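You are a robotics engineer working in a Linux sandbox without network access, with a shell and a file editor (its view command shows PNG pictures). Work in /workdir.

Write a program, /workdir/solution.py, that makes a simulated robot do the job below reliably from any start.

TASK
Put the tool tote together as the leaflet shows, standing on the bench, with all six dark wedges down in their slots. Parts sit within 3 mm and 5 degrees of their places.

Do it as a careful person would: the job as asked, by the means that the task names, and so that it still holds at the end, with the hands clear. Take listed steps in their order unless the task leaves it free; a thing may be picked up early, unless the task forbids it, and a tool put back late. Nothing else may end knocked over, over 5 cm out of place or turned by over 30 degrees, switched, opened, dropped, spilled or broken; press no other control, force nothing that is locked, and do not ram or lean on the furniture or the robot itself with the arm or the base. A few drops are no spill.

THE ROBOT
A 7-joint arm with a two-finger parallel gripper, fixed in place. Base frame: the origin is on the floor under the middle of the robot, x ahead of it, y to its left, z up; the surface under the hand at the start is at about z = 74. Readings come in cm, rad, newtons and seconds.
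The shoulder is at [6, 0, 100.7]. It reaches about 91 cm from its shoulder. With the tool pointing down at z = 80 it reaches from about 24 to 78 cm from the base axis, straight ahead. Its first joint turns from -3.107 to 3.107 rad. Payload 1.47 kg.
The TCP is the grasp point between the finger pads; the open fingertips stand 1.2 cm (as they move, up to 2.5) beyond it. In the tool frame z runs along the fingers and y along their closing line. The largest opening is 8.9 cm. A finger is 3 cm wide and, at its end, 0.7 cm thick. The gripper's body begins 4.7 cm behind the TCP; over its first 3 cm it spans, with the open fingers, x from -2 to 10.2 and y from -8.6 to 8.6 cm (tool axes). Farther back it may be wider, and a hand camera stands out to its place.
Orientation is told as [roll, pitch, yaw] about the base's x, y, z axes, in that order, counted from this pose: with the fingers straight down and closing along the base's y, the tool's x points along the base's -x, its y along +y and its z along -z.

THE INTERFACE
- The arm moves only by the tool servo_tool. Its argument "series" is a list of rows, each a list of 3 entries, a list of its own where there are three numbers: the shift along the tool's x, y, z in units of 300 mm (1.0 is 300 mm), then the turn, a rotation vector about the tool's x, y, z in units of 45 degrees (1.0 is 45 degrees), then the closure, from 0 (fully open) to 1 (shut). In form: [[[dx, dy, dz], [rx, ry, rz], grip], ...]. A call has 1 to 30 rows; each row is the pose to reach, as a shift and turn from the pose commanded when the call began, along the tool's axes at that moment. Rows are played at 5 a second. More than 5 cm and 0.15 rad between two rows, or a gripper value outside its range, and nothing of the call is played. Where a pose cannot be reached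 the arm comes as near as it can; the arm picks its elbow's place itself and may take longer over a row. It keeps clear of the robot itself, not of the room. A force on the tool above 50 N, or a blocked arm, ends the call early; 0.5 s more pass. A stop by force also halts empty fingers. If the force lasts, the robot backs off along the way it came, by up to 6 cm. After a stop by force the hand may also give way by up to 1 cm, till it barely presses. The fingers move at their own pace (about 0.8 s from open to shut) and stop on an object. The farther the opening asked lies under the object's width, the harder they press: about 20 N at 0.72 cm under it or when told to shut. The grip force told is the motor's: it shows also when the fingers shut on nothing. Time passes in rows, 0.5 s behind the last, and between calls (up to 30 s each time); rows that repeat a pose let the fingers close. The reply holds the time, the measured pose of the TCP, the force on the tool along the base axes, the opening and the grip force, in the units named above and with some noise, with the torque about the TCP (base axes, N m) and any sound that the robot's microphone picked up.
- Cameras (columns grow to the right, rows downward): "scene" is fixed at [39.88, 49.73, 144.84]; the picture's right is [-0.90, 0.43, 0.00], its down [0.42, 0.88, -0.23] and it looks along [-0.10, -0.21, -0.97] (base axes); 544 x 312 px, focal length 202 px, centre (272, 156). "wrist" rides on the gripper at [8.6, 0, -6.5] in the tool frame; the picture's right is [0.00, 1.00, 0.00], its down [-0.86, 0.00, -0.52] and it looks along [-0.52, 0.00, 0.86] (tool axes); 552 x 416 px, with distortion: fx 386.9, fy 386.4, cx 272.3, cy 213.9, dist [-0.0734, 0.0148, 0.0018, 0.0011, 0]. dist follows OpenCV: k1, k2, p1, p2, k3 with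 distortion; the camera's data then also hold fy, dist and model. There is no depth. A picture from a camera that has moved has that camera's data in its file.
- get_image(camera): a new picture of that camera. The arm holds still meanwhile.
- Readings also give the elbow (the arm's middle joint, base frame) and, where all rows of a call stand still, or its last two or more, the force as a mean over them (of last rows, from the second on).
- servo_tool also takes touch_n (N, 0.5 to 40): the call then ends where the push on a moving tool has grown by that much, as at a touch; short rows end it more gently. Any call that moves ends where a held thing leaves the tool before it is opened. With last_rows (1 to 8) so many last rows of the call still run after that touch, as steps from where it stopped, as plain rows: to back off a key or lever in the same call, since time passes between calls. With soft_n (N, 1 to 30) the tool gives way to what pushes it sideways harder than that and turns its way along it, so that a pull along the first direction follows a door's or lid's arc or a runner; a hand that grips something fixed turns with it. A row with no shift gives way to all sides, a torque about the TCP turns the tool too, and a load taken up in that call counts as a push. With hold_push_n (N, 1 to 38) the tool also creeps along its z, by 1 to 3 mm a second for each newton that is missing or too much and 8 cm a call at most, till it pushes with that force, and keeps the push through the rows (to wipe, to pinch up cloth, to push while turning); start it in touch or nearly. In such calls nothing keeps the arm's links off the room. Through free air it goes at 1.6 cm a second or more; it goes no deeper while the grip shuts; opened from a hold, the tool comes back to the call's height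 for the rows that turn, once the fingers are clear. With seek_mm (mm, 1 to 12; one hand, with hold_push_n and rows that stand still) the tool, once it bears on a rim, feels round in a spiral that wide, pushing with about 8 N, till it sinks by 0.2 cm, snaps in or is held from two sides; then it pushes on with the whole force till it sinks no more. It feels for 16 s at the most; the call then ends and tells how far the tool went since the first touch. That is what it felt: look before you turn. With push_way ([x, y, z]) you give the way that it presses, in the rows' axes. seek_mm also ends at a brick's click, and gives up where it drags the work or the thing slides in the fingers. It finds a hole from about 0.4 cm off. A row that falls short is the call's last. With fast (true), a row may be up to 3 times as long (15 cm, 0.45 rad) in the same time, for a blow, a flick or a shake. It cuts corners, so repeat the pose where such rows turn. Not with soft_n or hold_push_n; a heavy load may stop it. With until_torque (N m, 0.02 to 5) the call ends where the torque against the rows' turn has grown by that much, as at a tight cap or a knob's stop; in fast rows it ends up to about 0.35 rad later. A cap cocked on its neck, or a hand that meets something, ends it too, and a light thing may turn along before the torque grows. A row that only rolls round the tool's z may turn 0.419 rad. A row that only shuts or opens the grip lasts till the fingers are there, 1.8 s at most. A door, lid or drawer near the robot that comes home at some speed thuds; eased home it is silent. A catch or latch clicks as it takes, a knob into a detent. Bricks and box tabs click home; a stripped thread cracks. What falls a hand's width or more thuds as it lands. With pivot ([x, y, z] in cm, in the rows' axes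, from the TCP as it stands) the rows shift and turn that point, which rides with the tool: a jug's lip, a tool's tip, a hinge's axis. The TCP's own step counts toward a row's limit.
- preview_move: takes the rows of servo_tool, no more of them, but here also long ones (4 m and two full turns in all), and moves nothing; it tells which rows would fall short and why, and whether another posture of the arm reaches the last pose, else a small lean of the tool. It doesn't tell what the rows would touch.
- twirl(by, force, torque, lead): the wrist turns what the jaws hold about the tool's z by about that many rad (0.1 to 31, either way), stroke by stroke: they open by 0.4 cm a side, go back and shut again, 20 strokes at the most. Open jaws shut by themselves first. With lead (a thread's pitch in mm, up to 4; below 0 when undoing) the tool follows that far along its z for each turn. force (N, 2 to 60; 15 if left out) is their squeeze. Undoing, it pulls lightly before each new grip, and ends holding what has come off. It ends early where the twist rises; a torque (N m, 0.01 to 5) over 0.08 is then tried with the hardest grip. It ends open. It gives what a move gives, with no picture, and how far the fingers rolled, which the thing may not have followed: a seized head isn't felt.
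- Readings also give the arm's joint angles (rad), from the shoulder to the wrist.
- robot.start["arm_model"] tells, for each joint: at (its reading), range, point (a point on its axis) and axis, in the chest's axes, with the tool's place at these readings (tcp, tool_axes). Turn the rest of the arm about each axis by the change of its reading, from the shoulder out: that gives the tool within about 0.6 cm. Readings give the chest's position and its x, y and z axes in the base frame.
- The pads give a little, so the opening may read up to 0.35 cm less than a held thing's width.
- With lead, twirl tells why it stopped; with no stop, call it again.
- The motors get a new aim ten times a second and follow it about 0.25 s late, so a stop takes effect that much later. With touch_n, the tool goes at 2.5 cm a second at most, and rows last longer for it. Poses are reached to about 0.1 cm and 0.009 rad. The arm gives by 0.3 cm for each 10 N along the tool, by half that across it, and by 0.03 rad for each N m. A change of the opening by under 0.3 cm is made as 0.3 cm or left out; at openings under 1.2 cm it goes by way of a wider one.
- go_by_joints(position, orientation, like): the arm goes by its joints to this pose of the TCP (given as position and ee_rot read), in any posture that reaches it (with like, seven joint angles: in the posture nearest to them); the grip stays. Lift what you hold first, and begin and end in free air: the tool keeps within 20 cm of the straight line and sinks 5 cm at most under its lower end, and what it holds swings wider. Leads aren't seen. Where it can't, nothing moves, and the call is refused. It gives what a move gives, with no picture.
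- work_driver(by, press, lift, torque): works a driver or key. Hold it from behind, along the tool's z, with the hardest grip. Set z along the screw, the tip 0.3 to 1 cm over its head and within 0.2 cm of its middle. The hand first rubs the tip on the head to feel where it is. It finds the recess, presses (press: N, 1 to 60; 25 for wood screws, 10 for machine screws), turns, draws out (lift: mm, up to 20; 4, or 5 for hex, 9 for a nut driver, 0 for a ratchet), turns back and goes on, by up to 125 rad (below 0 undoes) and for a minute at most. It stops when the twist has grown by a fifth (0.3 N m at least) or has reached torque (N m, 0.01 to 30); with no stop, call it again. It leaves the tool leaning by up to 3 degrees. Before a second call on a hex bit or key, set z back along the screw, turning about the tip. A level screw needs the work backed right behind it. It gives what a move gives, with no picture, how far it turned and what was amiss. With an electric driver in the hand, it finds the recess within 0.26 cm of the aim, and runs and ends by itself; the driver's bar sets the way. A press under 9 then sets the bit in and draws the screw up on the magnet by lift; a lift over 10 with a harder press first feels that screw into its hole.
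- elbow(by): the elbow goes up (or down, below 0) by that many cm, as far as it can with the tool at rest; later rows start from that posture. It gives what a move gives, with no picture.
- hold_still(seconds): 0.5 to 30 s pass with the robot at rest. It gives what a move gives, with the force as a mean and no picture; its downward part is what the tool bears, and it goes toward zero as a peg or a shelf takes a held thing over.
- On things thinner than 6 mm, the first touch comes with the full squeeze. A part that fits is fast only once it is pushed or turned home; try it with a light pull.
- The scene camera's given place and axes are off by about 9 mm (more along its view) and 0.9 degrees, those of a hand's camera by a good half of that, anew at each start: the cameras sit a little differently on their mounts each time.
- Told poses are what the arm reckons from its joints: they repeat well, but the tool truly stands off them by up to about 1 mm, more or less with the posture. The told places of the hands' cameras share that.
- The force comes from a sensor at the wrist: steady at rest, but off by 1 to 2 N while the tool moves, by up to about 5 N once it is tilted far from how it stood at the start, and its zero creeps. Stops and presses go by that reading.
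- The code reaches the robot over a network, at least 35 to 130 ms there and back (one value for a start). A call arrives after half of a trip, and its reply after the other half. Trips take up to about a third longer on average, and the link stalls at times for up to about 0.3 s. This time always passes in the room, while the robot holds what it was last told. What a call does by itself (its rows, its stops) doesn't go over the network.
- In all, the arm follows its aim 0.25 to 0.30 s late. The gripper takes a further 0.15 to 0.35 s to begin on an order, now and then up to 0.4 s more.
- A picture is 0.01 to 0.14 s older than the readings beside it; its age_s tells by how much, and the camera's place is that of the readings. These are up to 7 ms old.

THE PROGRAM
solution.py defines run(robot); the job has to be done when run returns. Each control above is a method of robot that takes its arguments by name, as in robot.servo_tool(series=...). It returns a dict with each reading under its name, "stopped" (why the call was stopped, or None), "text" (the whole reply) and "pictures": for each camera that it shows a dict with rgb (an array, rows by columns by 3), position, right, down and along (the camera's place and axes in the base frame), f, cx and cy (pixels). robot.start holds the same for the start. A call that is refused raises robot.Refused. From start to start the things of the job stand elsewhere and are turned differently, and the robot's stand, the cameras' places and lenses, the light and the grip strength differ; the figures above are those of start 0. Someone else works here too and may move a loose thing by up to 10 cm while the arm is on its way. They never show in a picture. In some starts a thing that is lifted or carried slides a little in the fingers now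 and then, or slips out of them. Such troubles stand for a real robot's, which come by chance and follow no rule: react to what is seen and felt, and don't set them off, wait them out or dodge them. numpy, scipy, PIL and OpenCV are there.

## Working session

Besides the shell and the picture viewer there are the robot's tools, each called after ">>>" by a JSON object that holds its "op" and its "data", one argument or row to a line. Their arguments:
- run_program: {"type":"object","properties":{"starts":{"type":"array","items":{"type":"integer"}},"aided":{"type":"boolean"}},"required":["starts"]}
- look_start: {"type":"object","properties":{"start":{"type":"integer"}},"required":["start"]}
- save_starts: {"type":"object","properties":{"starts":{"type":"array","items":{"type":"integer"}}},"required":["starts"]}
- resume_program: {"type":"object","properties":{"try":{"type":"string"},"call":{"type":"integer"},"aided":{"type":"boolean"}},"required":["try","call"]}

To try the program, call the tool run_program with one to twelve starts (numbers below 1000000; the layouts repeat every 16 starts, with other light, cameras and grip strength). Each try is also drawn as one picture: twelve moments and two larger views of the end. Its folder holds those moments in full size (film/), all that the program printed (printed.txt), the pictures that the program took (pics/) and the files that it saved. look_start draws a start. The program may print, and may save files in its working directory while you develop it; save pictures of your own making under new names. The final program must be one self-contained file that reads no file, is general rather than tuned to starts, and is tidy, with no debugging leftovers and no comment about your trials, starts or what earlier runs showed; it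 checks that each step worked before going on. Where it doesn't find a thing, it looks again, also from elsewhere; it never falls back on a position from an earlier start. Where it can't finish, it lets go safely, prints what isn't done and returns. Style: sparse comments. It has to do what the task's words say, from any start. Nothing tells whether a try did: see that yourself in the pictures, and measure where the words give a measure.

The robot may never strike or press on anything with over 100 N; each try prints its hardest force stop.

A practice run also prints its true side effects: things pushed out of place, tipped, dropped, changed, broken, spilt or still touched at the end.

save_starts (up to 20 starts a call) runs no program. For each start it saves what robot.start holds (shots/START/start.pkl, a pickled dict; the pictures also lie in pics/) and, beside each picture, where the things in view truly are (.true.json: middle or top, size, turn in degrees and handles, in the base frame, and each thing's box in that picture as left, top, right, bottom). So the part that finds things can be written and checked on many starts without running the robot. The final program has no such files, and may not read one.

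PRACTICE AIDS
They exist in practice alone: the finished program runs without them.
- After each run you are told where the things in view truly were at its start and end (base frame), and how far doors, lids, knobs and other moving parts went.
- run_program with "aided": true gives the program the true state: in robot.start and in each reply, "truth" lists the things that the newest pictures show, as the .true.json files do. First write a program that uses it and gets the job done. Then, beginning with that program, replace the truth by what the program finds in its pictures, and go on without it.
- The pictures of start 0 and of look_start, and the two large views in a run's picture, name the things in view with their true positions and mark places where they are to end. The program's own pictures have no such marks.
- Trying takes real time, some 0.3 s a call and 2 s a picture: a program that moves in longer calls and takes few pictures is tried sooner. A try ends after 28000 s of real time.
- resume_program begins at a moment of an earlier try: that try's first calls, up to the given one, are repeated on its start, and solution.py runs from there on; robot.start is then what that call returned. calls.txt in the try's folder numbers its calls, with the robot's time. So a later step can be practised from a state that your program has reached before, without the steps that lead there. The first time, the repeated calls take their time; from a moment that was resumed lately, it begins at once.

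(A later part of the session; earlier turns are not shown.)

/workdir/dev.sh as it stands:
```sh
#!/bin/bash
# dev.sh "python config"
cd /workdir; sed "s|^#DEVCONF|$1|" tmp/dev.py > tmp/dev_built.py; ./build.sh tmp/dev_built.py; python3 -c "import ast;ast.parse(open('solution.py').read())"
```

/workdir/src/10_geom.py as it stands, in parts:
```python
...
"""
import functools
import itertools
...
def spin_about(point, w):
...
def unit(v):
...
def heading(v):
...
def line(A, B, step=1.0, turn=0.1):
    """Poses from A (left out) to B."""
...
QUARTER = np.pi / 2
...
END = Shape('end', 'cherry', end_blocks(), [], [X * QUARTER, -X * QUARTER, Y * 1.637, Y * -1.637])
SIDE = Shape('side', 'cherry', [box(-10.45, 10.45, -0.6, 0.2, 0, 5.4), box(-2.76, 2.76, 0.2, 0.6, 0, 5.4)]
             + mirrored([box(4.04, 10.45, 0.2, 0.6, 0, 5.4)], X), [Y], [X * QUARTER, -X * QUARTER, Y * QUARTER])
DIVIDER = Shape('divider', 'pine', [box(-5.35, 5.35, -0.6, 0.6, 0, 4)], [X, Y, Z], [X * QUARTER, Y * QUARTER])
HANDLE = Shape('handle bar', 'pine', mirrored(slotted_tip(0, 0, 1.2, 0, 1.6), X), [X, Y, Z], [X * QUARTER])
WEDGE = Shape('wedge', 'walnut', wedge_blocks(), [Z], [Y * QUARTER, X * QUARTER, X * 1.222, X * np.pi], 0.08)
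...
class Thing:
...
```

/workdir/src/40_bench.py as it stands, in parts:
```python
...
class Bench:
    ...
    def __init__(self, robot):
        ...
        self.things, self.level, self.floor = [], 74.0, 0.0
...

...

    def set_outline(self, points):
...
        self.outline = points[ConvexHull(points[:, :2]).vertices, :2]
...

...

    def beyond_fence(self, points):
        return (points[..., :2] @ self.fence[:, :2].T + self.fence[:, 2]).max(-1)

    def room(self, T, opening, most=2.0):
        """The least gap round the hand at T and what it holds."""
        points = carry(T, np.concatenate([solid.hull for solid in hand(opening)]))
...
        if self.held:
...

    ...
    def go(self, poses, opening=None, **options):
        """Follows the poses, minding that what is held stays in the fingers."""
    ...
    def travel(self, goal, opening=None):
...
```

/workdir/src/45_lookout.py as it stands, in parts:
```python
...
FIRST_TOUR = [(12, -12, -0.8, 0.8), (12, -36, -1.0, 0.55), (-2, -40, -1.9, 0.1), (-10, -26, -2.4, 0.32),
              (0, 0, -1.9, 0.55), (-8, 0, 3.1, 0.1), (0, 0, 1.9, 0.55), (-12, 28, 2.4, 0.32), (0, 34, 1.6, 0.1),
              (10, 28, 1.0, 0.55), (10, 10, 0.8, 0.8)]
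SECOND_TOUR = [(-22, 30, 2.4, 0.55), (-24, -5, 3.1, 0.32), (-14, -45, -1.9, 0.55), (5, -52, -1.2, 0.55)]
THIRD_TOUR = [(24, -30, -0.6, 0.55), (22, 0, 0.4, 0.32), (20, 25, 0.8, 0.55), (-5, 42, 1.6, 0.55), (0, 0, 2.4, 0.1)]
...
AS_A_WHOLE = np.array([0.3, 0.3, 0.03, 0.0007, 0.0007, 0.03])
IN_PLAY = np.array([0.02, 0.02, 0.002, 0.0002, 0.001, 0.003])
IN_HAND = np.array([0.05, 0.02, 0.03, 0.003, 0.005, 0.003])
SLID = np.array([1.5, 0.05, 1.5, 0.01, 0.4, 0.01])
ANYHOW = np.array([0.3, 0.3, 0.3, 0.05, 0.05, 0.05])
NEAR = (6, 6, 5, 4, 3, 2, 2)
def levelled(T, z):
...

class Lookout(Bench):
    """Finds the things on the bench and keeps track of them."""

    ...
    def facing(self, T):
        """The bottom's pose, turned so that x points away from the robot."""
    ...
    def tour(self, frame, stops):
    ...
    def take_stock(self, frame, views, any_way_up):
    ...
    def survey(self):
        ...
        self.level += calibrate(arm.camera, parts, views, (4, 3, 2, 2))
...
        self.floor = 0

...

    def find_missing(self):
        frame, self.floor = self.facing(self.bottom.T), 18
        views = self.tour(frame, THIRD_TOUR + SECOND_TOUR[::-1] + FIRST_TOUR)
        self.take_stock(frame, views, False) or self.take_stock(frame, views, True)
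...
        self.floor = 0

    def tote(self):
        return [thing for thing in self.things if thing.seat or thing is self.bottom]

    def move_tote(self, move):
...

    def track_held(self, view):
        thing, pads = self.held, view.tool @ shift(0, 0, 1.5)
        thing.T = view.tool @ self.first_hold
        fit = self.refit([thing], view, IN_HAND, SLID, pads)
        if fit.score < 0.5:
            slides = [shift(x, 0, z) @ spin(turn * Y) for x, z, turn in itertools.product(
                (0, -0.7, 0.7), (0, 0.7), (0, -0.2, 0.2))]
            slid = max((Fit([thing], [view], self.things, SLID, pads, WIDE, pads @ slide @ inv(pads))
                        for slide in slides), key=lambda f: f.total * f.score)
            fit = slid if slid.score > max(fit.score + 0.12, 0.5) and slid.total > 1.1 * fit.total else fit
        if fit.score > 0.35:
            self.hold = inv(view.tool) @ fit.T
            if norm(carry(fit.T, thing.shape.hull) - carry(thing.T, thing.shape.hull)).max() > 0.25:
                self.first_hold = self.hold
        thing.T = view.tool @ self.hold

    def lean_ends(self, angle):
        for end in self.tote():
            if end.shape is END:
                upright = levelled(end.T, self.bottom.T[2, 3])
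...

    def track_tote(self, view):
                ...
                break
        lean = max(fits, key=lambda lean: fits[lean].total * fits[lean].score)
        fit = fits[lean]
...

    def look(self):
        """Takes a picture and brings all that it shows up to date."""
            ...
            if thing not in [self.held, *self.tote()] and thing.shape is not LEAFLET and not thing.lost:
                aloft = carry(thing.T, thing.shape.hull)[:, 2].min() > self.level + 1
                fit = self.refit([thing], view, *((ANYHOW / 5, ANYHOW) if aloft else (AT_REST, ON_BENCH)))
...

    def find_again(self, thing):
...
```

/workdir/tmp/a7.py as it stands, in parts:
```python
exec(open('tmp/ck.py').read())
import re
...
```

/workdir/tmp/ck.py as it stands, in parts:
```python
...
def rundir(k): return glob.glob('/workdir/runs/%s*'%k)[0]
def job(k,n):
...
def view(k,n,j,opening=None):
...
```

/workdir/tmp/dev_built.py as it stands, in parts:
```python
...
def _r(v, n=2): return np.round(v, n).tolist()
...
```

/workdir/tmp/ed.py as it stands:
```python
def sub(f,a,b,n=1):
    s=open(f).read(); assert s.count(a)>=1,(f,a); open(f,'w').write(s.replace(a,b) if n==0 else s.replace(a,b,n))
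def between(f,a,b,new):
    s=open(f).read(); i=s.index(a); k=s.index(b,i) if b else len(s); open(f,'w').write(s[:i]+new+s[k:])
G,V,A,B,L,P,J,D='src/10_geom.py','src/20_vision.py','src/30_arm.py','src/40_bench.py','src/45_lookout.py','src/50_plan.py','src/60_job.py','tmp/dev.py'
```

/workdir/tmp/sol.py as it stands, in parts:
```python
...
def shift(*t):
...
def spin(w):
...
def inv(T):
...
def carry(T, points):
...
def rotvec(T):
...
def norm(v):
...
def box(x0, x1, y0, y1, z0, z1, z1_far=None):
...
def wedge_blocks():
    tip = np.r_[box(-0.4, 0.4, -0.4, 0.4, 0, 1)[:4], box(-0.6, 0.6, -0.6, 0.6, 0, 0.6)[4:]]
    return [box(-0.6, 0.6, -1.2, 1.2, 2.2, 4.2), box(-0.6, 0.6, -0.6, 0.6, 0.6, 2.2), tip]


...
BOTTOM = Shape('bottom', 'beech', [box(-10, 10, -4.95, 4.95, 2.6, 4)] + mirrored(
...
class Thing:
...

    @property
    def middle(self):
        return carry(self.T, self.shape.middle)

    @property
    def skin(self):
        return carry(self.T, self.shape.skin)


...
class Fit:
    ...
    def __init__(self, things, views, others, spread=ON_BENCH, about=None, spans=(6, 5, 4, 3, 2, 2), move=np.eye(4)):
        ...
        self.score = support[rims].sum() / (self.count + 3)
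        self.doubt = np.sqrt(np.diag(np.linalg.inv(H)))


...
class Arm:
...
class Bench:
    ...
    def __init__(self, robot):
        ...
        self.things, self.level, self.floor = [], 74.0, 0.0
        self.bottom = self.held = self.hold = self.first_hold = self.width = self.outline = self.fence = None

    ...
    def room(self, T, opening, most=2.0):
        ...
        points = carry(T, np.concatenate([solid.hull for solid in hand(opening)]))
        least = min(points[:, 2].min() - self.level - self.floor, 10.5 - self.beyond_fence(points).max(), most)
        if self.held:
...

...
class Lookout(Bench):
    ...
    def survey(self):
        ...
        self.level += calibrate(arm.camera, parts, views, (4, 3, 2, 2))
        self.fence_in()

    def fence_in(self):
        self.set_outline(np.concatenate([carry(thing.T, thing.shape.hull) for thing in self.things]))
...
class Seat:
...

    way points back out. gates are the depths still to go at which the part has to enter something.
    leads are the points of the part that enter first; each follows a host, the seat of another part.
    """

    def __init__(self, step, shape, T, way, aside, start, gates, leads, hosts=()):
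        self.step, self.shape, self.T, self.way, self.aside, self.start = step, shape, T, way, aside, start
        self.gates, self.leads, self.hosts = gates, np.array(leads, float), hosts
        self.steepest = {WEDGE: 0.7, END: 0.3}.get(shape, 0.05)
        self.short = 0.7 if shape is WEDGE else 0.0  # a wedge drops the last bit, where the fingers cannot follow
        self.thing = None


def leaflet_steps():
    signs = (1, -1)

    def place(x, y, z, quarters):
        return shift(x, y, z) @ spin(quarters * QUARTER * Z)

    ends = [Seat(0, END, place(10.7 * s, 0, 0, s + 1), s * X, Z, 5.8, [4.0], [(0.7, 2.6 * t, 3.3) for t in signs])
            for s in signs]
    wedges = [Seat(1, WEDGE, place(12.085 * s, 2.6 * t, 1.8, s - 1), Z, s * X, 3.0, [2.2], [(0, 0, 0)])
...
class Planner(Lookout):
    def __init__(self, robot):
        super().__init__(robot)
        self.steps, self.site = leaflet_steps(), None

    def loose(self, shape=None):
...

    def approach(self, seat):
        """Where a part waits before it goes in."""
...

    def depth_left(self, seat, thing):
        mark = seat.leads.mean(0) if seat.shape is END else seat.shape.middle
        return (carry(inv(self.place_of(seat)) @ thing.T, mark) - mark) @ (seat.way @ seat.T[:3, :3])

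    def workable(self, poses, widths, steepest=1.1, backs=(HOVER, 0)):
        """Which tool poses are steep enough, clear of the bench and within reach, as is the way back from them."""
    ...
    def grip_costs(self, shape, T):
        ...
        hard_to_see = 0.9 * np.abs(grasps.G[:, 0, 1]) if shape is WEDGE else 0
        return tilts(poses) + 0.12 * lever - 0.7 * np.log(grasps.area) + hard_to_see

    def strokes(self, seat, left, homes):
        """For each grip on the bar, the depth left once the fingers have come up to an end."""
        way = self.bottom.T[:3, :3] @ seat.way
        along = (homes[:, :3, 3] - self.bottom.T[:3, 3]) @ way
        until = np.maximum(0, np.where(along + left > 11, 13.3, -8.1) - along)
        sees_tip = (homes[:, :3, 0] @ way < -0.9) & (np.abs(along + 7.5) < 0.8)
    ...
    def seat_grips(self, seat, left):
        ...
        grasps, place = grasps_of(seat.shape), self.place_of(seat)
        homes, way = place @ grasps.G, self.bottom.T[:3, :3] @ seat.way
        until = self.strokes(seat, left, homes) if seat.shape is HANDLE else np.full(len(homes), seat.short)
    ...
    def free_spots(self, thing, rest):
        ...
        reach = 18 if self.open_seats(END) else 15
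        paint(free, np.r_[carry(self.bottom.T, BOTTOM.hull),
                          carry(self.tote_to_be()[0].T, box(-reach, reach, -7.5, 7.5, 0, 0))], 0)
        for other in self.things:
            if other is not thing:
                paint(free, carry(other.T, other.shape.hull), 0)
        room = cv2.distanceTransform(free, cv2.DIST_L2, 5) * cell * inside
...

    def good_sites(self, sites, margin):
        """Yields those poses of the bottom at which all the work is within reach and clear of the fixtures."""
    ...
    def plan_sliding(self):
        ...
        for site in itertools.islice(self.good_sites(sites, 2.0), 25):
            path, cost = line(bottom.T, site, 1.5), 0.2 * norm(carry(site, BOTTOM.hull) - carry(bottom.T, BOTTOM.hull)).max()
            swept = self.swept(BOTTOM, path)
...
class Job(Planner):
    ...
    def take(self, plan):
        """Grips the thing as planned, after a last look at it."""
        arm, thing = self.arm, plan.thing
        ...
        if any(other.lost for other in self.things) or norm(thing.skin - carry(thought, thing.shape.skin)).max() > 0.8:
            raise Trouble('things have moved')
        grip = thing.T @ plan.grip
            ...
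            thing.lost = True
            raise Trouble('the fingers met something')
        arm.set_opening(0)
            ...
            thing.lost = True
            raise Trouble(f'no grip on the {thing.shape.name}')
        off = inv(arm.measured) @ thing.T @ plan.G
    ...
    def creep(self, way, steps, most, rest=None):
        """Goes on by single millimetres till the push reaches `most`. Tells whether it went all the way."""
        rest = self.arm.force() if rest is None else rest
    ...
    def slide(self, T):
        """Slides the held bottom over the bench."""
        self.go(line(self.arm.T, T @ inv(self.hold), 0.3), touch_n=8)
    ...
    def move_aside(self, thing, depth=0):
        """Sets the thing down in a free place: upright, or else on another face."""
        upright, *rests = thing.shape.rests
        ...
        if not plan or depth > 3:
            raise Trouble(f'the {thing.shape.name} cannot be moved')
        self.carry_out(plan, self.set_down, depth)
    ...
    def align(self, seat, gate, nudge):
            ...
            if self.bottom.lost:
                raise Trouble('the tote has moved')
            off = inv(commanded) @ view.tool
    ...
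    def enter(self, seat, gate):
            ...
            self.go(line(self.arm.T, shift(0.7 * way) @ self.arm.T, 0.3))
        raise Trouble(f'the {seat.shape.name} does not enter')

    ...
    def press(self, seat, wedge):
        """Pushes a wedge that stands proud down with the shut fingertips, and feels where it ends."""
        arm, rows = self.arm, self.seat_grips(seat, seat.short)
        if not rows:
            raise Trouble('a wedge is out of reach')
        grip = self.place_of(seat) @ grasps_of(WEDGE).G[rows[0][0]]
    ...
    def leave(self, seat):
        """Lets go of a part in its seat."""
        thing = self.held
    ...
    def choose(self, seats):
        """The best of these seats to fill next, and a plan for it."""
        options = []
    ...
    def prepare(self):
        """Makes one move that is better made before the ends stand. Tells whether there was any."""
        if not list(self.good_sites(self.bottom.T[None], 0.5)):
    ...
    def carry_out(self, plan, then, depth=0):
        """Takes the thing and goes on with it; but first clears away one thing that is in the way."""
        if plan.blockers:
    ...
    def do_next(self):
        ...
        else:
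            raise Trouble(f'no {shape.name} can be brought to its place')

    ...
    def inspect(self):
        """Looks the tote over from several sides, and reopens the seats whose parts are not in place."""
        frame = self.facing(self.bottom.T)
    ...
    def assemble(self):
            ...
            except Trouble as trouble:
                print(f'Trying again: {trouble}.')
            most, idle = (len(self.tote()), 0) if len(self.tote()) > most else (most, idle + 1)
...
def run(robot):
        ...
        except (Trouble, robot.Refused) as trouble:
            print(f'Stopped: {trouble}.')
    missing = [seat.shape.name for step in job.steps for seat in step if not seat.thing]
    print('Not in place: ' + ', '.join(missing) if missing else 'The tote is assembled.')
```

```bash
cd /workdir
cat > tmp/e1.py <<'EOF'
exec(open('tmp/ed.py').read())
# A1 fence
between(B,"    def set_outline(self, points):","    def beyond_fence",'''    def set_outline(self, points):
        """The bench reaches at least as far as these points."""
        self.outline = points[ConvexHull(points[:, :2]).vertices, :2]
        self.visited = self.arm.shoulder[None, :2]
        self.widen_fence(points)

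    def widen_fence(self, points):
        """The hand stays near the robot and the places where things have stood."""
        self.visited = np.r_[self.visited, points[:, :2]]
        self.fence = ConvexHull(self.visited).equations

''')
sub(B,"self.bottom = self.held = self.hold = self.first_hold = self.width = self.outline = self.fence = None",
"self.bottom = self.outline = self.visited = self.fence = None\n        self.held = self.hold = self.first_hold = self.width = None")
sub(B,"10.5 - self.beyond_fence","11.5 - self.beyond_fence")
between(L,"        self.fence_in()\n\n    def fence_in","    def tote(self)",'''        self.set_outline(self.corners())
        self.floor = 0

    def corners(self):
        return np.concatenate([carry(thing.T, thing.shape.hull) for thing in self.things])

    def find_missing(self):
        frame, self.floor = self.facing(self.bottom.T), 18
        views = self.tour(frame, THIRD_TOUR + SECOND_TOUR[::-1] + FIRST_TOUR)
        self.take_stock(frame, views, False) or self.take_stock(frame, views, True)
        self.widen_fence(self.corners())
        self.floor = 0

''')
EOF
python3 tmp/e1.py; grep -n "floor" src/[4-6]*.py | grep -v floor_grid; grep -n "look held" runs/023_start39/log.txt | awk '{print $2,$5,$6,$7,$8,$9,$10,$11}' | awk '{k=$3 $4 $5; if (NR==1||1) print}' | sed -n '60,200p' | awk 'NR%4==0' | head -50
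```

```text
src/40_bench.py:9:        self.things, self.level, self.floor = [], 74.0, 0.0
src/40_bench.py:33:        least = min(points[:, 2].min() - self.level - self.floor, 11.5 - self.beyond_fence(points).max(), most)
src/40_bench.py:91:        if self.floor:
src/45_lookout.py:88:        self.floor = 27
src/45_lookout.py:111:        self.floor = 0
src/45_lookout.py:117:        frame, self.floor = self.facing(self.bottom.T), 18
src/45_lookout.py:121:        self.floor = 0
src/45_lookout.py:202:        self.floor = 18 if thing.shape in (END, BOTTOM) else 7
src/45_lookout.py:215:        self.floor = 0
412 0.01/101 d[-0.75, -0.04, -0.13] r[-0.015, 0.407, 0.011]
448 0.73/127 d[0.09, -0.0, 0.05] r[0.001, 0.002, 0.001]
464 0.71/127 d[0.09, 0.01, 0.06] r[-0.0, 0.002, 0.003]
476 0.80/127 d[0.1, 0.02, 0.05] r[0.0, 0.003, 0.002]
493 0.64/126 d[-0.13, 0.01, -0.2] r[-0.007, -0.039, 0.005]
507 0.66/126 d[-0.13, 0.01, -0.2] r[-0.008, -0.039, 0.006]
521 0.62/126 d[-0.13, 0.01, -0.2] r[-0.008, -0.039, 0.005]
529 0.63/126 d[-0.11, 0.01, -0.19] r[-0.008, -0.04, 0.005]
543 0.64/126 d[-0.11, 0.01, -0.19] r[-0.007, -0.041, 0.005]
554 0.65/126 d[-0.11, 0.01, -0.19] r[-0.007, -0.041, 0.005]
568 0.70/126 d[-0.11, 0.01, -0.19] r[-0.007, -0.041, 0.005]
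581 0.69/126 d[-0.11, 0.01, -0.19] r[-0.008, -0.04, 0.006]
594 0.67/126 d[-0.12, 0.01, -0.2] r[-0.008, -0.04, 0.005]
602 0.66/126 d[-0.11, 0.01, -0.19] r[-0.007, -0.041, 0.004]
614 0.60/126 d[-0.11, 0.01, -0.19] r[-0.007, -0.041, 0.005]
622 0.62/126 d[-0.11, 0.01, -0.19] r[-0.008, -0.041, 0.005]
636 0.68/126 d[-0.11, 0.01, -0.19] r[-0.007, -0.041, 0.005]
644 0.64/126 d[-0.11, 0.01, -0.2] r[-0.006, -0.04, 0.004]
657 0.66/128 d[-0.04, 0.02, -0.13] r[0.002, -0.014, -0.0]
665 0.71/128 d[-0.04, 0.02, -0.12] r[0.002, -0.014, -0.0]
678 0.67/128 d[-0.04, 0.02, -0.12] r[0.002, -0.015, 0.0]
686 0.69/128 d[-0.04, 0.02, -0.12] r[0.002, -0.015, -0.001]
701 0.80/126 d[-0.06, 0.02, -0.11] r[0.003, -0.019, -0.001]
725 0.59/128 d[0.04, 0.01, -0.04] r[0.001, 0.0, 0.001]
739 0.84/90 d[0.07, 0.02, -0.06] r[0.001, 0.001, 0.001]
760 0.69/96 d[-0.1, 0.01, 0.06] r[0.003, -0.001, -0.0]
774 0.67/91 d[-0.06, 0.0, 0.09] r[-0.0, -0.006, 0.002]
790 0.63/147 d[0.0, 0.01, 0.06] r[0.0, -0.001, -0.0]
800 0.44/118 d[0.01, 0.02, 0.05] r[0.0, -0.0, -0.002]
822 0.67/105 d[0.0, 0.02, 0.04] r[0.0, -0.001, -0.0]
842 0.54/114 d[-0.08, 0.01, -0.08] r[0.002, -0.035, 0.007]
856 0.66/112 d[-0.05, 0.02, -0.24] r[-0.002, -0.098, 0.002]
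872 0.70/136 d[0.15, 0.01, -0.17] r[-0.002, -0.215, 0.001]
887 0.68/136 d[0.15, 0.01, -0.17] r[-0.002, -0.216, 0.002]
909 0.44/127 d[-0.03, 0.02, 0.02] r[0.001, -0.005, -0.0]
```

```bash
cd /workdir; cat > tmp/e2.py <<'EOF'
exec(open('tmp/ed.py').read())
# A2 tracking
sub(V,"        self.doubt = np.sqrt(np.diag(np.linalg.inv(H)))\n","        self.merit = self.total * self.score\n")
sub(L,"SLID = np.array([1.5, 0.05, 1.5, 0.01, 0.4, 0.01])","SLID = np.array([1.5, 0.02, 1.5, 0.003, 0.4, 0.003])")
sub(L,"class Lookout(Bench):",'''def between_pads(hold, before):
    """The new hold, freed of those changes that the pads do not allow."""
    off = hold @ inv(before)
    return shift(off[:3, 3] * [1, 0, 1]) @ spin(rotvec(off) * Y) @ before


def best_of(fits):
    return max(fits, key=lambda fit: fit.merit)


class Lookout(Bench):''')
between(L,"    def track_held(self, view):","    def lean_ends",'''    def track_held(self, view):
        """Follows the held thing, which may have slid between the pads."""
        thing, pads = self.held, view.tool @ shift(0, 0, 1.5)
        thing.T = view.tool @ self.first_hold
        fit, *slid = (Fit([thing], [view], self.things, spread, pads, spans)
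                      for spread, spans in ((IN_HAND, NEAR), (np.maximum(IN_HAND, SLID / 5), NEAR), (SLID, WIDE)))
        if max(other.score for other in [fit, *slid]) < 0.5:
            slid += [Fit([thing], [view], self.things, SLID, pads, WIDE, pads @ shift(x, 0, z) @ spin(turn * Y) @ inv(pads))
                     for x, z, turn in itertools.product((0, -0.7, 0.7), (0, 0.9), (0, -0.15, 0.15, -0.35, 0.35))]
        slid = best_of(slid)
        if slid.score > max(fit.score + 0.1, 0.5) and slid.total > 1.15 * fit.total:
            fit, self.first_hold = slid, between_pads(inv(view.tool) @ slid.T, self.first_hold)
        if fit.score > 0.35:
            self.hold = inv(view.tool) @ fit.T
            if norm(carry(fit.T, thing.shape.hull) - thing.corners).max() > 0.25:
                self.first_hold = between_pads(self.hold, self.first_hold)
        thing.T = view.tool @ self.hold

''')
sub(L,"lambda lean: fits[lean].total * fits[lean].score","lambda lean: fits[lean].merit")
sub(G,"    @property\n    def skin(self):","    @property\n    def corners(self):\n        return carry(self.T, self.shape.hull)\n\n    @property\n    def skin(self):")
sub(L,"np.concatenate([carry(thing.T, thing.shape.hull) for thing in self.things])","np.concatenate([thing.corners for thing in self.things])")
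sub(L,"aloft = carry(thing.T, thing.shape.hull)[:, 2].min()","aloft = thing.corners[:, 2].min()")
sub(P,"paint(free, carry(other.T, other.shape.hull), 0)","paint(free, other.corners, 0)")
sub(P,"np.r_[carry(self.bottom.T, BOTTOM.hull),\n                          carry(","np.r_[self.bottom.corners, carry(")
sub(P,"- carry(bottom.T, BOTTOM.hull)).max()","- bottom.corners).max()")
sub(G,"box(-0.6, 0.6, -0.6, 0.6, 0, 0.6)[4:]]","box(-0.585, 0.585, -0.585, 0.585, 0, 0.6)[4:]]")
sub(G,"box(-0.6, 0.6, -0.6, 0.6, 0.6, 2.2), tip]","box(-0.585, 0.585, -0.585, 0.585, 0.6, 2.2), tip]")
EOF
python3 tmp/e2.py; grep -n "doubt" src/[1-6]*; ./dev.sh "MAX_TROUBLE=5"
cat > tmp/a8.py <<'EOF'
# replay track_held over a run's looks
exec(open('tmp/ck.py').read())
import re
run,lo,hi=sys.argv[1],int(sys.argv[2]),int(sys.argv[3])
ns=[int(l.split()[0]) for l in open(rundir(run)+'/log.txt') if ' look held' in l]
fh=None;last=None
for n in ns:
    if not lo<=n<=hi: continue
    j=job(run,n); v=view(run,n,j); old=j.hold
    if fh is None or last!=(j.things.index(j.held), j.origin.tobytes()): fh=j.first_hold; h=j.hold; f0=fh
    last=(j.things.index(j.held), j.origin.tobytes())
    j.first_hold,j.hold=fh,h; t=time.time(); j.track_held(v); t=time.time()-t; fh,h=j.first_hold,j.hold
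    f=Fit([j.held],[v],j.things,IN_HAND/100,v.tool,(2,2))
    d=lambda H:(_r((H@inv(f0)@shift(0,0,1.5))[:3,3]-1.5*Z),_r(rotvec(H@inv(f0)),3))
    print(n,j.held.shape.name,'%.2f/%d'%(f.score,f.count),'new',*d(h),'old',*d(old),'%.1fs'%t)
EOF
python3 tmp/a8.py 023_start39 483 700 | awk 'NR<8||NR%6==0'
```

```text
485 divider 0.75/126 new [-0.02, 0.0, -0.03] [0.001, 0.002, 0.0] old [-0.02, 0.0, -0.03] [0.001, 0.002, 0.0] 0.2s
489 divider 0.52/126 new [-0.03, 0.01, -0.03] [0.001, 0.003, 0.001] old [-0.03, 0.01, -0.03] [0.001, 0.003, 0.001] 0.2s
491 divider 0.52/126 new [-0.02, 0.01, -0.03] [0.001, 0.004, 0.001] old [-0.02, 0.01, -0.03] [0.001, 0.004, 0.001] 0.2s
493 divider 0.66/124 new [-0.24, 0.01, -0.17] [-0.001, -0.014, 0.003] old [-0.12, 0.02, -0.24] [-0.007, -0.035, 0.005] 0.2s
495 divider 0.74/126 new [-0.01, 0.01, -0.16] [0.001, -0.007, 0.0] old [-0.12, 0.02, -0.24] [-0.008, -0.036, 0.005] 0.2s
502 divider 0.81/126 new [-0.01, 0.01, -0.16] [0.001, -0.008, 0.0] old [-0.12, 0.02, -0.24] [-0.007, -0.035, 0.004] 0.2s
505 divider 0.71/126 new [0.01, 0.01, -0.16] [0.001, -0.005, 0.0] old [-0.11, 0.02, -0.24] [-0.009, -0.034, 0.006] 0.2s
521 divider 0.65/126 new [-0.0, 0.01, -0.16] [0.002, -0.006, -0.0] old [-0.12, 0.02, -0.24] [-0.008, -0.035, 0.005] 0.2s
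539 divider 0.67/128 new [0.01, 0.01, -0.16] [0.002, -0.009, 0.0] old [-0.09, 0.02, -0.24] [-0.009, -0.035, 0.006] 0.2s
554 divider 0.71/128 new [0.02, 0.01, -0.16] [0.002, -0.009, 0.0] old [-0.1, 0.02, -0.24] [-0.007, -0.037, 0.005] 0.2s
577 divider 0.67/128 new [0.01, 0.01, -0.16] [0.002, -0.009, 0.0] old [-0.1, 0.02, -0.24] [-0.008, -0.036, 0.005] 0.2s
594 divider 0.73/128 new [0.01, 0.01, -0.16] [0.002, -0.008, 0.0] old [-0.11, 0.02, -0.24] [-0.008, -0.036, 0.005] 0.1s
606 divider 0.69/128 new [0.01, 0.01, -0.16] [0.002, -0.01, 0.0] old [-0.1, 0.02, -0.24] [-0.007, -0.037, 0.005] 0.1s
622 divider 0.65/128 new [0.02, 0.01, -0.16] [0.002, -0.008, 0.0] old [-0.09, 0.02, -0.24] [-0.008, -0.037, 0.005] 0.2s
640 divider 0.74/128 new [0.01, 0.01, -0.16] [0.001, -0.01, 0.0] old [-0.1, 0.02, -0.24] [-0.007, -0.036, 0.004] 0.2s
657 divider 0.66/128 new [0.01, 0.01, -0.16] [0.002, -0.009, 0.0] old [0.01, 0.01, -0.17] [0.002, -0.01, -0.0] 0.2s
669 divider 0.70/128 new [0.01, 0.01, -0.16] [0.001, -0.009, 0.0] old [0.01, 0.01, -0.17] [0.002, -0.01, -0.0] 0.2s
686 divider 0.69/128 new [0.01, 0.01, -0.16] [0.002, -0.009, -0.0] old [0.01, 0.01, -0.17] [0.002, -0.011, -0.001] 0.1s
```

```bash
cd /workdir; cat > tmp/e3.py <<'EOF'
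exec(open('tmp/ed.py').read())
between(P,"    leads are the points of the part","def leaflet_steps",'''    leads are the points of the part that enter first; each follows a host, the seat of another part.
    short is the depth at which the fingers let go: a wedge drops the last bit, the bar is pushed.
    A board goes into its grooves heel first, with its toe higher by rise.
    """

    def __init__(self, step, shape, T, way, aside, start, gates, leads, hosts=()):
        self.step, self.shape, self.T, self.way, self.aside, self.start = step, shape, T, way, aside, start
        self.gates, self.leads, self.hosts = gates, np.array(leads, float), hosts
        self.steepest = {WEDGE: 0.7, END: 0.3}.get(shape, 0.05)
        self.short = {WEDGE: 0.7, HANDLE: 3.0}.get(shape, 0.0)
        self.rise = {SIDE: 1.0, DIVIDER: 0.6}.get(shape, 0.0)
        self.thing, self.misses, self.stance = None, 0, np.eye(4)
        if self.rise:
            heel, toe = self.leads
            along = unit(toe - heel)
            self.stance = shift(0.15 * along) @ spin_about(heel, self.rise / norm(toe - heel) * np.cross(along, Z))


''')
sub(P,"until = np.maximum(0, np.where(along + left > 11, 13.3, -8.1) - along)","until = np.maximum(seat.short, np.where(along + left > 11, 13.3, -8.1) - along)")
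sub(P,"self.steps, self.site = leaflet_steps(), None","self.steps, self.site = leaflet_steps(), None\n        self.dice, self.unrest = np.random.default_rng(0), 0.0")
sub(P,"        return tilts(poses) + 0.12 * lever - 0.7 * np.log(grasps.area) + hard_to_see",
"        variety = self.unrest * self.dice.random(len(poses))  # so that a plan that fails is not made again and again\n        return tilts(poses) + 0.12 * lever - 0.7 * np.log(grasps.area) + hard_to_see + variety")
sub(P,"    def workable(self, poses",'''    def astray(self, seat, T):
        """How far the leads of a part at T are off their way."""
        on_way = self.place_of(seat, self.depth_left(seat, T))
        return min(norm(carry(T @ twin, seat.leads) - carry(on_way, seat.leads)).max() for twin in seat.shape.twins)

    def engaged(self, seat, T):
        """Whether a part at T has entered the seat, if only by a little."""
        return (-4 < self.depth_left(seat, T) < seat.gates[0] - 0.1
                and self.astray(seat, T) < (2 if seat.shape is HANDLE else 0.5))

    def workable(self, poses''')
sub(P,"    def depth_left(self, seat, thing):","    def depth_left(self, seat, T):")
sub(P,"inv(self.place_of(seat)) @ thing.T, mark)","inv(self.place_of(seat)) @ T, mark)")
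sub(P,"    def approach(self, seat):",'''    def way_out(self, seat):
        return self.bottom.T[:3, :3] @ seat.way

    def approach(self, seat):''')
sub(P,"way = self.bottom.T[:3, :3] @ seat.way","way = self.way_out(seat)")
sub(P,"homes, way = place @ grasps.G, self.bottom.T[:3, :3] @ seat.way","homes, way = place @ grasps.G, self.way_out(seat)")
sub(P,"    def good_sites(self",'''    def spot_for_held(self):
        """A free pose on the bench for what is held, with the grip as it is, or None."""
        thing, G = self.held, inv(self.hold)
        for rest, twin in itertools.product(thing.shape.rests, thing.shape.twins):
            if tilts(rest @ twin @ G) < 1.1:
                spots = self.free_spots(thing, rest @ twin)[0]
                for T in spots[self.workable(spots @ G, self.width)]:
                    if self.in_the_way_of(T @ G, self.width, self.tote()) in (set(), {thing}):
                        return T

    def good_sites(self''')
EOF
python3 tmp/e3.py
cat > src/60_job.py <<'EOF'

# ---------------------------------------------------------------- handling

# Offsets to try in turn where a part does not enter: the way it can slide in the fingers, and square to that.
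NUDGES = 0.06 * np.array([(0, 0), (0, 0), (1, 0), (-1, 0), (0, 0.8), (0, -0.8), (2, 0), (-2, 0),
                          (0, 0), (3, 0), (-3, 0), (1, 0.8), (-1, -0.8), (1, -0.8), (-1, 0.8)])
LAG = np.repeat([0.1, 0.009], 3)


class Handler(Planner):
    """Takes things, sets them down and fits them."""

    def __init__(self, robot):
        super().__init__(robot)
        self.entered = None

    def take(self, plan):
        """Grips the thing as planned, after a last look at it."""
        arm, thing = self.arm, plan.thing
        thing.T = thought = thing.T @ plan.twin
        self.travel(thing.T @ plan.grip @ shift(0, 0, -HOVER), plan.width + SPARE)
        self.look()
        if any(other.lost for other in self.things) or norm(thing.skin - carry(thought, thing.shape.skin)).max() > 0.8:
            raise Trouble('things have moved')
        grip = thing.T @ plan.grip
        if not self.go([grip @ shift(0, 0, -k) for k in (4.5, 3.5, 2.7, 2, 1.4, 0.9, 0.5, 0.2, 0)], touch_n=6):
            arm.move(grip @ shift(0, 0, -HOVER))
            thing.lost = True
            raise Trouble('the fingers met something')
        arm.set_opening(0)
        self.width = plan.width
        if not -0.5 < arm.opening - plan.width < 0.25:
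            self.let_go()
            thing.lost = True
            raise Trouble(f'no grip on the {thing.shape.name}')
        self.held = thing
        self.hold = self.first_hold = between_pads(inv(arm.measured) @ thing.T, inv(plan.G))
        self.look()

    def let_go(self):
        arm, self.held = self.arm, None
        arm.set_opening(self.width + SPARE)
        arm.follow([arm.T @ shift(0, 0, -k) for k in (0.4, 1, 2, 3, 4.5, HOVER)])

    def creep(self, way, length, most):
        """Goes on by single millimetres till the push reaches `most`. Tells whether it went all the way."""
        rest = self.arm.force()
        for _ in range(max(1, round(length / 0.1))):
            if not self.go([shift(0.1 * way) @ self.arm.T] * 4) or (rest - self.arm.felt) @ way > most:
                return False
        return True

    def set_down(self, T):
        self.travel(shift(2.5 * Z) @ T @ inv(self.hold))
        self.look()
        over = shift(1.6 * Z) @ T @ inv(self.hold)
        self.go(line(self.arm.T, over, 0.4, 0.05) + line(over, shift(-1.1 * Z) @ over, 0.25), touch_n=4)
        self.creep(-Z, 2.5, 0.6)
        thing = self.held
        self.let_go()
        thing.T = T
        self.look()

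    def slide(self, T):
        """Slides the held bottom over the bench."""
        self.go(line(self.arm.T, T @ inv(self.hold), 0.3), touch_n=8)
        self.let_go()
        self.look()

    def aim(self, seat, left):
        """Where the held part is to stand before a gate."""
        way, closing = self.way_out(seat), self.arm.T[:3, 1]
        sliding = unit(np.cross(way, Z if seat.shape is END else closing))
        main, other = NUDGES[seat.misses % len(NUDGES)] * (2.5 if seat.shape is WEDGE else 1)
        if seat.rise:
            main, other = 2 * other, main
        offset = main * sliding + other * np.cross(way, sliding) * (seat.shape is not END)
        if seat.shape is SIDE:
            offset -= 0.02 * self.bottom.T[:3, :3] @ seat.aside  # the groove's inner wall guides it, the outer does not
        return shift(offset) @ self.place_of(seat, left) @ seat.stance

    def align(self, seat, gate):
        """Brings the held part square before a gate. Returns how far it is from it.

        The servo comes to rest up to half a millimetre off, anew after each small detour;
        so it makes detours until the picture shows the part in line.
        """
        arm, thing, R = self.arm, self.held, self.bottom.T[:3, :3]
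        way, aside = R @ seat.way, R @ seat.aside
        leads = [-14 * seat.way + 0.8 * Z] if seat.shape is HANDLE else seat.leads
        across = np.eye(3) - np.outer(way, way) - (np.outer(Z, Z) if seat.shape is END else 0)
        slack = np.where(seat.aside, 1, 2 if seat.rise else 1) * (3 if seat.shape is WEDGE else 1)
        errors = [np.zeros(6)]
        for k in range(7):
            lag = np.clip(np.mean(errors[1:] or errors, 0), -LAG, LAG)
            goal = self.aim(seat, gate + 0.28) @ inv(self.hold) @ shift(-lag[:3]) @ spin(-lag[3:])
            if gate == seat.gates[0]:
                detour = shift(0.9 * way + 0.35 * (aside + np.cross(way, aside))) @ goal @ spin([0.025] * 3)
            else:
                hole = carry(self.place_of(seat), 10.7 * seat.way + 0.8 * Z)
                detour = shift(0.4 * way) @ spin_about(hole, 0.025 * (aside + np.cross(way, aside))) @ goal
            if seat.shape is END:
                goal = shift(0.2 * Z) @ goal
            back = shift(0.4 * way) @ arm.T
            self.go([back] + line(back, detour, 0.5) + [detour] + line(detour, goal, 0.4) + [goal])
            if seat.shape is END:
                self.creep(-Z, 0.7, 1.5)
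            commanded, view = arm.T, self.look()
            if self.bottom.lost:
                raise Trouble('the tote has moved')
            off = inv(commanded) @ view.tool
            errors.append(np.r_[off[:3, 3], rotvec(off)])
            left = self.depth_left(seat, thing.T) - seat.rise / 2
            wanted = self.aim(seat, left)
            miss = carry(thing.T, leads) - carry(wanted, leads)
            if seat.shape is END:  # it stands on the bench, whatever height the picture suggests
                rays = carry(wanted, leads) - view.T[:3, 3]
                miss -= rays * miss[:, 2:] / rays[:, 2:]
            miss, skew = (np.abs(miss @ across @ R) / slack).max(), norm(rotvec(inv(wanted) @ thing.T)) / slack.min()
            if max(miss / 0.03, skew / 0.007) < 1 + 0.18 * k:
                break
        return left - gate

    def heel_and_toe(self, seat, gap):
        """Lowers a board's heel into its groove, moves it up to the groove's floor, and brings the toe in as well."""
        along = unit(np.subtract(*carry(self.held.T, seat.leads)) * [1, 1, 0])
        if not self.creep(-Z, gap + 0.6 * seat.rise, 1.2):
            return False
        self.creep(along, 0.3 if seat.shape is SIDE else 0.4, 1.0)
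        if not self.creep(-Z, 0.9 * seat.rise, 1.5 if seat.shape is SIDE else 3):
            return False
        T = self.held.T
        level = shift(-0.1 * along) @ T @ spin_about(seat.leads[1], -rotvec(seat.stance)) @ inv(T)
        return self.go(line(self.arm.T, level @ self.arm.T, 0.3, 0.015))

    def withdraw(self, seat, left):
        """Draws the held part straight back till its leads have this much left."""
        way, thing = self.way_out(seat), self.held
        depths = (carry(thing.T, seat.leads) - carry(self.place_of(seat), seat.leads)) @ way
        least = self.depth_left(seat, thing.T) if seat.shape is HANDLE else depths.min()
        self.go(line(self.arm.T, shift(max(0.2, left - least) * way) @ self.arm.T, 0.3), touch_n=12)

    def enter(self, seat, gate):
        thing = self.held
        for _ in range(7):
            gap = self.align(seat, gate)
            if seat.rise:
                free = self.heel_and_toe(seat, gap)
            else:
                depth, most = {END: (0.8, 6), WEDGE: (0.4, 5), HANDLE: (0.4, 2)}[seat.shape]
                free = self.creep(-self.way_out(seat), max(gap, 0) + depth, most)
            self.look()
            if (free and self.depth_left(seat, thing.T) < gate - 0.18
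                    and (not seat.rise or self.astray(seat, thing.T) < 0.35)):
                seat.misses, self.entered = 0, thing
                return
            seat.misses += 1
            self.withdraw(seat, gate + 0.6)
        raise Trouble(f'the {seat.shape.name} does not enter')

    def advance(self, seat, left):
        """Slides the held part along its way till this much is left; draws it out again where it sticks."""
        arm, thing, stride, snags = self.arm, self.held, 2.0, 0
        way, now = self.way_out(seat), self.depth_left(seat, thing.T)
        while now > left + 0.15:
            if snags > 3 or self.bottom.lost or self.astray(seat, thing.T) > 0.45:
                self.withdraw(seat, seat.start)
                self.entered = None
                raise Trouble(f'the {seat.shape.name} sticks')
            step, start = min(now - left, stride), self.place_of(seat, now) @ inv(self.hold) if snags else arm.T
            if not self.go(line(arm.T, start, 0.3) + line(start, shift(-step * way) @ start, 0.25), touch_n=7):
                self.go([shift(0.2 * way) @ arm.T] * 2)
            self.look()
            before, now = now, self.depth_left(seat, thing.T)
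            stride, snags = (5.0, snags) if before - now > 0.5 * step else (1.0, snags + 1)

    def feed(self, seat, left):
        """Carries the bar on through the first end till this much is left.

        An end that it rubs leans over and binds it: so it goes tip down, and is eased where it binds.
        """
        arm, bar, rest, snags, way = self.arm, self.held, self.arm.force(), 0, self.way_out(seat)
        while (now := self.depth_left(seat, bar.T)) > left + 0.3:
            if snags > 8 or self.bottom.lost:
                raise Trouble('the handle bar sticks')
            dip = spin_about(carry(self.place_of(seat), 10.7 * seat.way + 0.8 * Z), 0.03 * np.cross(way, Z))
            start, goal = (dip @ self.place_of(seat, depth) @ inv(self.hold) for depth in (now, max(left, now - 3)))
            self.go(line(arm.T, start, 0.4) + line(start, goal, 0.25), touch_n=2.5)
            if (arm.force() - rest) @ way > 1.5:
                back = shift(0.5 * way) @ arm.T
                self.go([shift(0.15 * side) @ back for side in (0 * Z, np.cross(way, Z), np.cross(Z, way), Z, -Z, 0 * Z)
                         for _ in range(2)])
            self.look()
            snags += self.depth_left(seat, bar.T) > now - 0.5

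    def insert(self, seat, until):
        thing = self.held
        if thing is not self.entered:
            self.travel(self.approach(seat) @ inv(self.hold))
            self.look()
            self.enter(seat, seat.gates[0])
        way = self.way_out(seat)
        if seat.shape is HANDLE:
            self.feed(seat, max(until, seat.gates[1] + 0.7))
            if until < seat.gates[1]:
                self.enter(seat, seat.gates[1])
                self.creep(-way, self.depth_left(seat, thing.T) - until, 1.5)
        elif seat.shape is WEDGE:
            self.go(line(self.arm.T, shift((until + 0.3 - self.depth_left(seat, thing.T)) * Z) @ self.arm.T, 0.25),
                    touch_n=7)
            self.creep(-Z, until + 0.6, 2)
        else:
            self.advance(seat, 0.3)
            self.creep(-way, 0.7, 5 if seat.shape is END else 2)
        self.leave(seat)

    def leave(self, seat):
        """Lets go of a part in its seat."""
        thing = self.held
        left = self.depth_left(seat, thing.T)
        self.let_go()
        self.check(seat, thing, [self.look()], left if seat.shape is HANDLE or (seat.shape is END and left > 0.5) else 0)

    def check(self, seat, thing, views, left=0.0):
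        """Takes the thing to have this much depth left, unless the pictures show otherwise; seats it if it is home."""
        others = [other for other in self.things if other is not thing]
        fit, *rivals = (Fit([Thing(thing.shape, T)], views, others, ANYHOW / 10, spans=NEAR) for T in (
            self.place_of(seat, left), thing.T,
            *(self.place_of(seat, depth) for depth in np.arange(0, min(seat.gates[-1], 4.5) + 0.3, 0.4))))
        rival = best_of(rivals + [Fit([thing], views, others, ANYHOW, spans=WIDE)])
        fit = rival if rival.merit > 1.35 * fit.merit + 3 else fit
        place, middle = self.place_of(seat), seat.shape.middle
        off = inv(place) @ fit.T
        thing.T, thing.lost, seat.thing, thing.seat = fit.T, fit.score < 0.27, None, None
        if (not thing.lost and norm(rotvec(off)) < 0.08
                and norm(carry(off, middle) - middle) < (0.15 if seat.shape is HANDLE else 0.25)):
            thing.T, seat.thing, thing.seat = place @ levelled(off, 0), thing, seat

    def press(self, seat, wedge):
        """Pushes a wedge that stands proud down with the shut fingertips, and feels where it ends."""
        arm, rows = self.arm, self.seat_grips(seat, seat.short)
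        if not rows:
            raise Trouble('a wedge is out of reach')
        grip = self.place_of(seat) @ grasps_of(WEDGE).G[rows[0][0]]
        over = shift(4.6 * Z) @ grip
        self.travel(over, 0)
        touched = not self.go(line(over, shift(0.4 * Z) @ grip, 0.15), touch_n=8)
        proud = max(0, hand(0)[0].gap(WEDGE, inv(arm.measured) @ self.place_of(seat)))
        self.go(line(arm.T, over) + line(over, over @ shift(0, 0, -2)), 4.0)
        wedge.T = self.place_of(seat, proud)
        self.check(seat, wedge, [self.look()], proud)
        wedge.lost |= not touched and not seat.thing

    def pushing_pose(self, seat, left):
        """A tool pose with the shut fingertips against the bar's tail when it is home, free from this far back."""
        way, tips = self.way_out(seat), np.concatenate(finger_blocks(0, -0.05)[::2])
        for lean, quarters in itertools.product((0, 0.25, -0.25), (1, 3, 0, 2)):
            outward = unit((self.bottom.T[:3, 3] + 14 * way - self.arm.shoulder) * [1, 1, 0])
            T = spin(lean * np.cross(outward, Z)) @ spin((heading(way) + quarters * QUARTER) * Z) @ DOWN
            corners = carry(T, tips)
            touching = carry(T, 2.4 * Z) * (1 - np.abs(Z)) - way * (way @ carry(T, 2.4 * Z) - (corners @ way).min())
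            T = shift(carry(self.place_of(seat), 14 * seat.way + 0.35 * Z) - touching - corners[:, 2].min() * Z) @ T
            poses = np.array([shift(depth * way + rise * Z) @ T for depth, rise in ((0, 0), (left, 0), (left, 4))])
            if self.arm.solve(poses)[1].all() and self.room(poses[1], 0) > 0.2:
                return T
        raise Trouble('the handle bar is out of reach')

    def push(self, seat, bar):
        """Pushes the bar home by its tail with the shut fingers: held fast, it would bind in its two holes."""
        arm = self.arm
        seat.way = seat.way * np.sign(self.depth_left(seat, bar.T))
        way, left = self.way_out(seat), self.depth_left(seat, bar.T)
        home = self.pushing_pose(seat, left + 0.8)
        self.travel(shift((left + 0.8) * way + 4 * Z) @ home, 0)
        self.travel(shift((left + 0.8) * way) @ home)
        for _ in range(8):
            view = self.look()
            left = self.depth_left(seat, bar.T)
            if left < 0.08 or bar.lost or self.bottom.lost:
                break
            step = left - 0.4 if left > 0.8 else left
            gap = (carry(bar.T, HANDLE.hull) @ way).max() - (carry(view.tool, finger_blocks(0, -0.05)[::2]) @ way).min()
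            before = arm.measured[:3, 3] @ way
            self.go(line(arm.T, shift((gap - step) * way) @ arm.T, 0.2), touch_n=2.5)
            bar.T = shift(min(0, arm.measured[:3, 3] @ way - before - gap) * way) @ bar.T
            self.go(line(arm.T, shift(0.6 * way) @ arm.T, 0.3))
        self.check(seat, bar, [self.look()], self.depth_left(seat, bar.T))
        self.go(line(arm.T, shift(4 * Z) @ arm.T))


# ---------------------------------------------------------------- the job

class Job(Handler):
    def __init__(self, robot):
        super().__init__(robot)
        self.put_aside, self.target = [], None

    def move_aside(self, thing, depth=0):
        """Sets the thing down in a free place: upright, or else on another face."""
        upright, *rests = thing.shape.rests
        rests = [rest for rest in rests if all((rest @ twin)[2, :3] @ thing.T[2, :3] < 0.9 for twin in thing.shape.twins)]
        standing = any((upright @ twin)[2, :3] @ thing.T[2, :3] > 0.9 for twin in thing.shape.twins)
        plan = (self.plan_moving(thing, [upright], self.next_grips(thing.shape)) or self.plan_moving(thing, [upright])
                or (not standing and self.plan_moving(thing, rests)))
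        if not plan or depth > 3:
            raise Trouble(f'the {thing.shape.name} cannot be moved')
        self.carry_out(plan, self.set_down, depth)

    def choose(self, seats):
        """The best of these seats to fill next, and a plan for it."""
        options = []
        for seat in seats:
            for seat.way in (X, -X) if seat.shape is HANDLE else (seat.way,):
                plan = self.plan_fitting(seat, self.loose(seat.shape), seat.start)
                options += [(plan, seat, seat.way)] if plan else []
        if not options:
            return seats[0], None
        plan, seat, seat.way = min(options, key=lambda option: option[0].cost)
        return seat, plan

    def prepare(self):
        """Makes one move that is better made before the ends stand. Tells whether there was any."""
        if not list(self.good_sites(self.bottom.T[None], 0.5)):
            plan = self.plan_sliding()
            if plan:
                self.site = plan.goal
                self.carry_out(plan, self.slide)
                return True
        self.site = None
        for thing in self.loose():
            near = BOTTOM.gap(thing.shape, inv(self.bottom.T) @ thing.T, 12) < 12
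            grips = np.argsort(self.grip_costs(thing.shape, thing.T))[:16]
            if (near and thing.shape is not END and thing not in self.put_aside
                    and not self.stays_at_hand(thing.shape, thing.T, grips)):
                self.put_aside.append(thing)
                self.move_aside(thing)
                return True
        return False

    def carry_out(self, plan, then, depth=0):
        """Takes the thing and goes on with it; but first clears away one thing that is in the way."""
        if plan.blockers:
            return self.move_aside(min(plan.blockers, key=lambda other: other.shape.radius), depth + 1)
        self.take(plan)
        then(plan.goal)

    def do_next(self):
        for thing in self.things:
            if thing.lost:
                self.find_again(thing, [self.place_of(seat, left) for seat in self.open_seats(thing.shape)
                                        for left in np.arange(0, min(seat.gates[-1], 4), 0.8)])
        seats = self.open_seats()
        shape = seats[0].shape
        if not self.loose(shape):
            self.find_missing()
        if len(self.tote()) == 1 and self.prepare():
            return
        begun = [(seat, thing) for seat in seats for thing in self.loose(shape) if self.engaged(seat, thing.T)]
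        seat, self.entered = begun[0] if begun else (None, None)
        if begun:
            left = self.depth_left(seat, self.entered.T)
            if shape is WEDGE:
                return self.press(seat, self.entered)
            if shape is HANDLE and left < seat.gates[1] - 0.2:
                return self.push(seat, self.entered)
            plan = self.plan_fitting(seat, [self.entered], left)
        else:
            seat, plan = self.choose(seats)
        if plan:
            self.target = seat
            self.carry_out(plan, functools.partial(self.insert, seat))
        elif self.loose(shape) and self.seat_grips(seat, seat.start) and not begun:
            self.move_aside(min(self.loose(shape), key=lambda thing: -thing.T[2, 2]))
        else:
            raise Trouble(f'no {shape.name} can be brought to its place')

    def free_hand(self):
        """Leaves what is held in its seat if it has entered, else in a free place or right below."""
        thing, seat = self.held, self.target
        if thing is self.bottom:
            self.let_go()
        elif thing and seat and seat.shape is thing.shape and (thing is self.entered or self.engaged(seat, thing.T)):
            self.leave(seat)
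        elif thing:
            self.look()
            spot = self.spot_for_held()
            if spot is not None:
                with contextlib.suppress(Trouble):
                    self.set_down(spot)
            if self.held:
                height = thing.corners[:, 2].min() - self.level
                self.go(line(self.arm.T, shift(-height * Z) @ self.arm.T, 0.3), touch_n=3)
                self.let_go()
                thing.lost = True

    def inspect(self):
        """Looks the tote over from several sides, and reopens the seats whose parts are not in place."""
        frame = self.facing(self.bottom.T)
        views = [view for v, azimuth in ((-9, 0.9), (-9, -1.9), (9, -0.9), (9, 1.9))
                 for view in self.view(carry(frame, (0, v, 19)), 24, heading(frame[:, 0]) + azimuth)]
        self.move_tote(Fit(self.tote(), views, self.things, AS_A_WHOLE, spans=NEAR).move)
        for thing in self.tote():
            if thing.seat and Fit([thing], views, self.things, IN_PLAY, spans=(2, 2)).count > 25:
                self.check(thing.seat, thing, views)

    def assemble(self):
        most = idle = troubles = 0
        while self.open_seats() and idle < 24:
            try:
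                self.free_hand()
                if troubles and troubles % 4 == 0:
                    troubles += 1
                    self.inspect()
                self.unrest = 0.3 * min(max(0, troubles - 1), 5)
                self.do_next()
                if not self.open_seats():
                    self.inspect()
            except Trouble as trouble:
                troubles += 1
                print(f'Trying again: {trouble}.')
            idle += 1
            if len(self.tote()) > most:
                most, idle, troubles = len(self.tote()), 0, 0

    def stand_clear(self):
        self.free_hand()
        T = self.arm.T
        raised = self.raised(T, self.level + 32, self.arm.opening, min(self.room(T, self.arm.opening), 0.7) - 0.15)
        if raised:
            self.go(line(T, raised[0], 1.5), touch_n=12)


def run(robot):
    job = Job(robot)
    for steps in (job.survey, job.assemble), (job.stand_clear,):
        try:
            for step in steps:
                step()
        except (Trouble, robot.Refused) as trouble:
            print(f'Stopped: {trouble}.')
    missing = [seat.shape.name for step in job.steps for seat in step if not seat.thing]
    print('Not in place: ' + ', '.join(missing) if missing else 'The tote is assembled.')
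EOF
sed -i 's/^import functools/import contextlib\nimport functools/' src/10_geom.py
```

```text
(no output)
```

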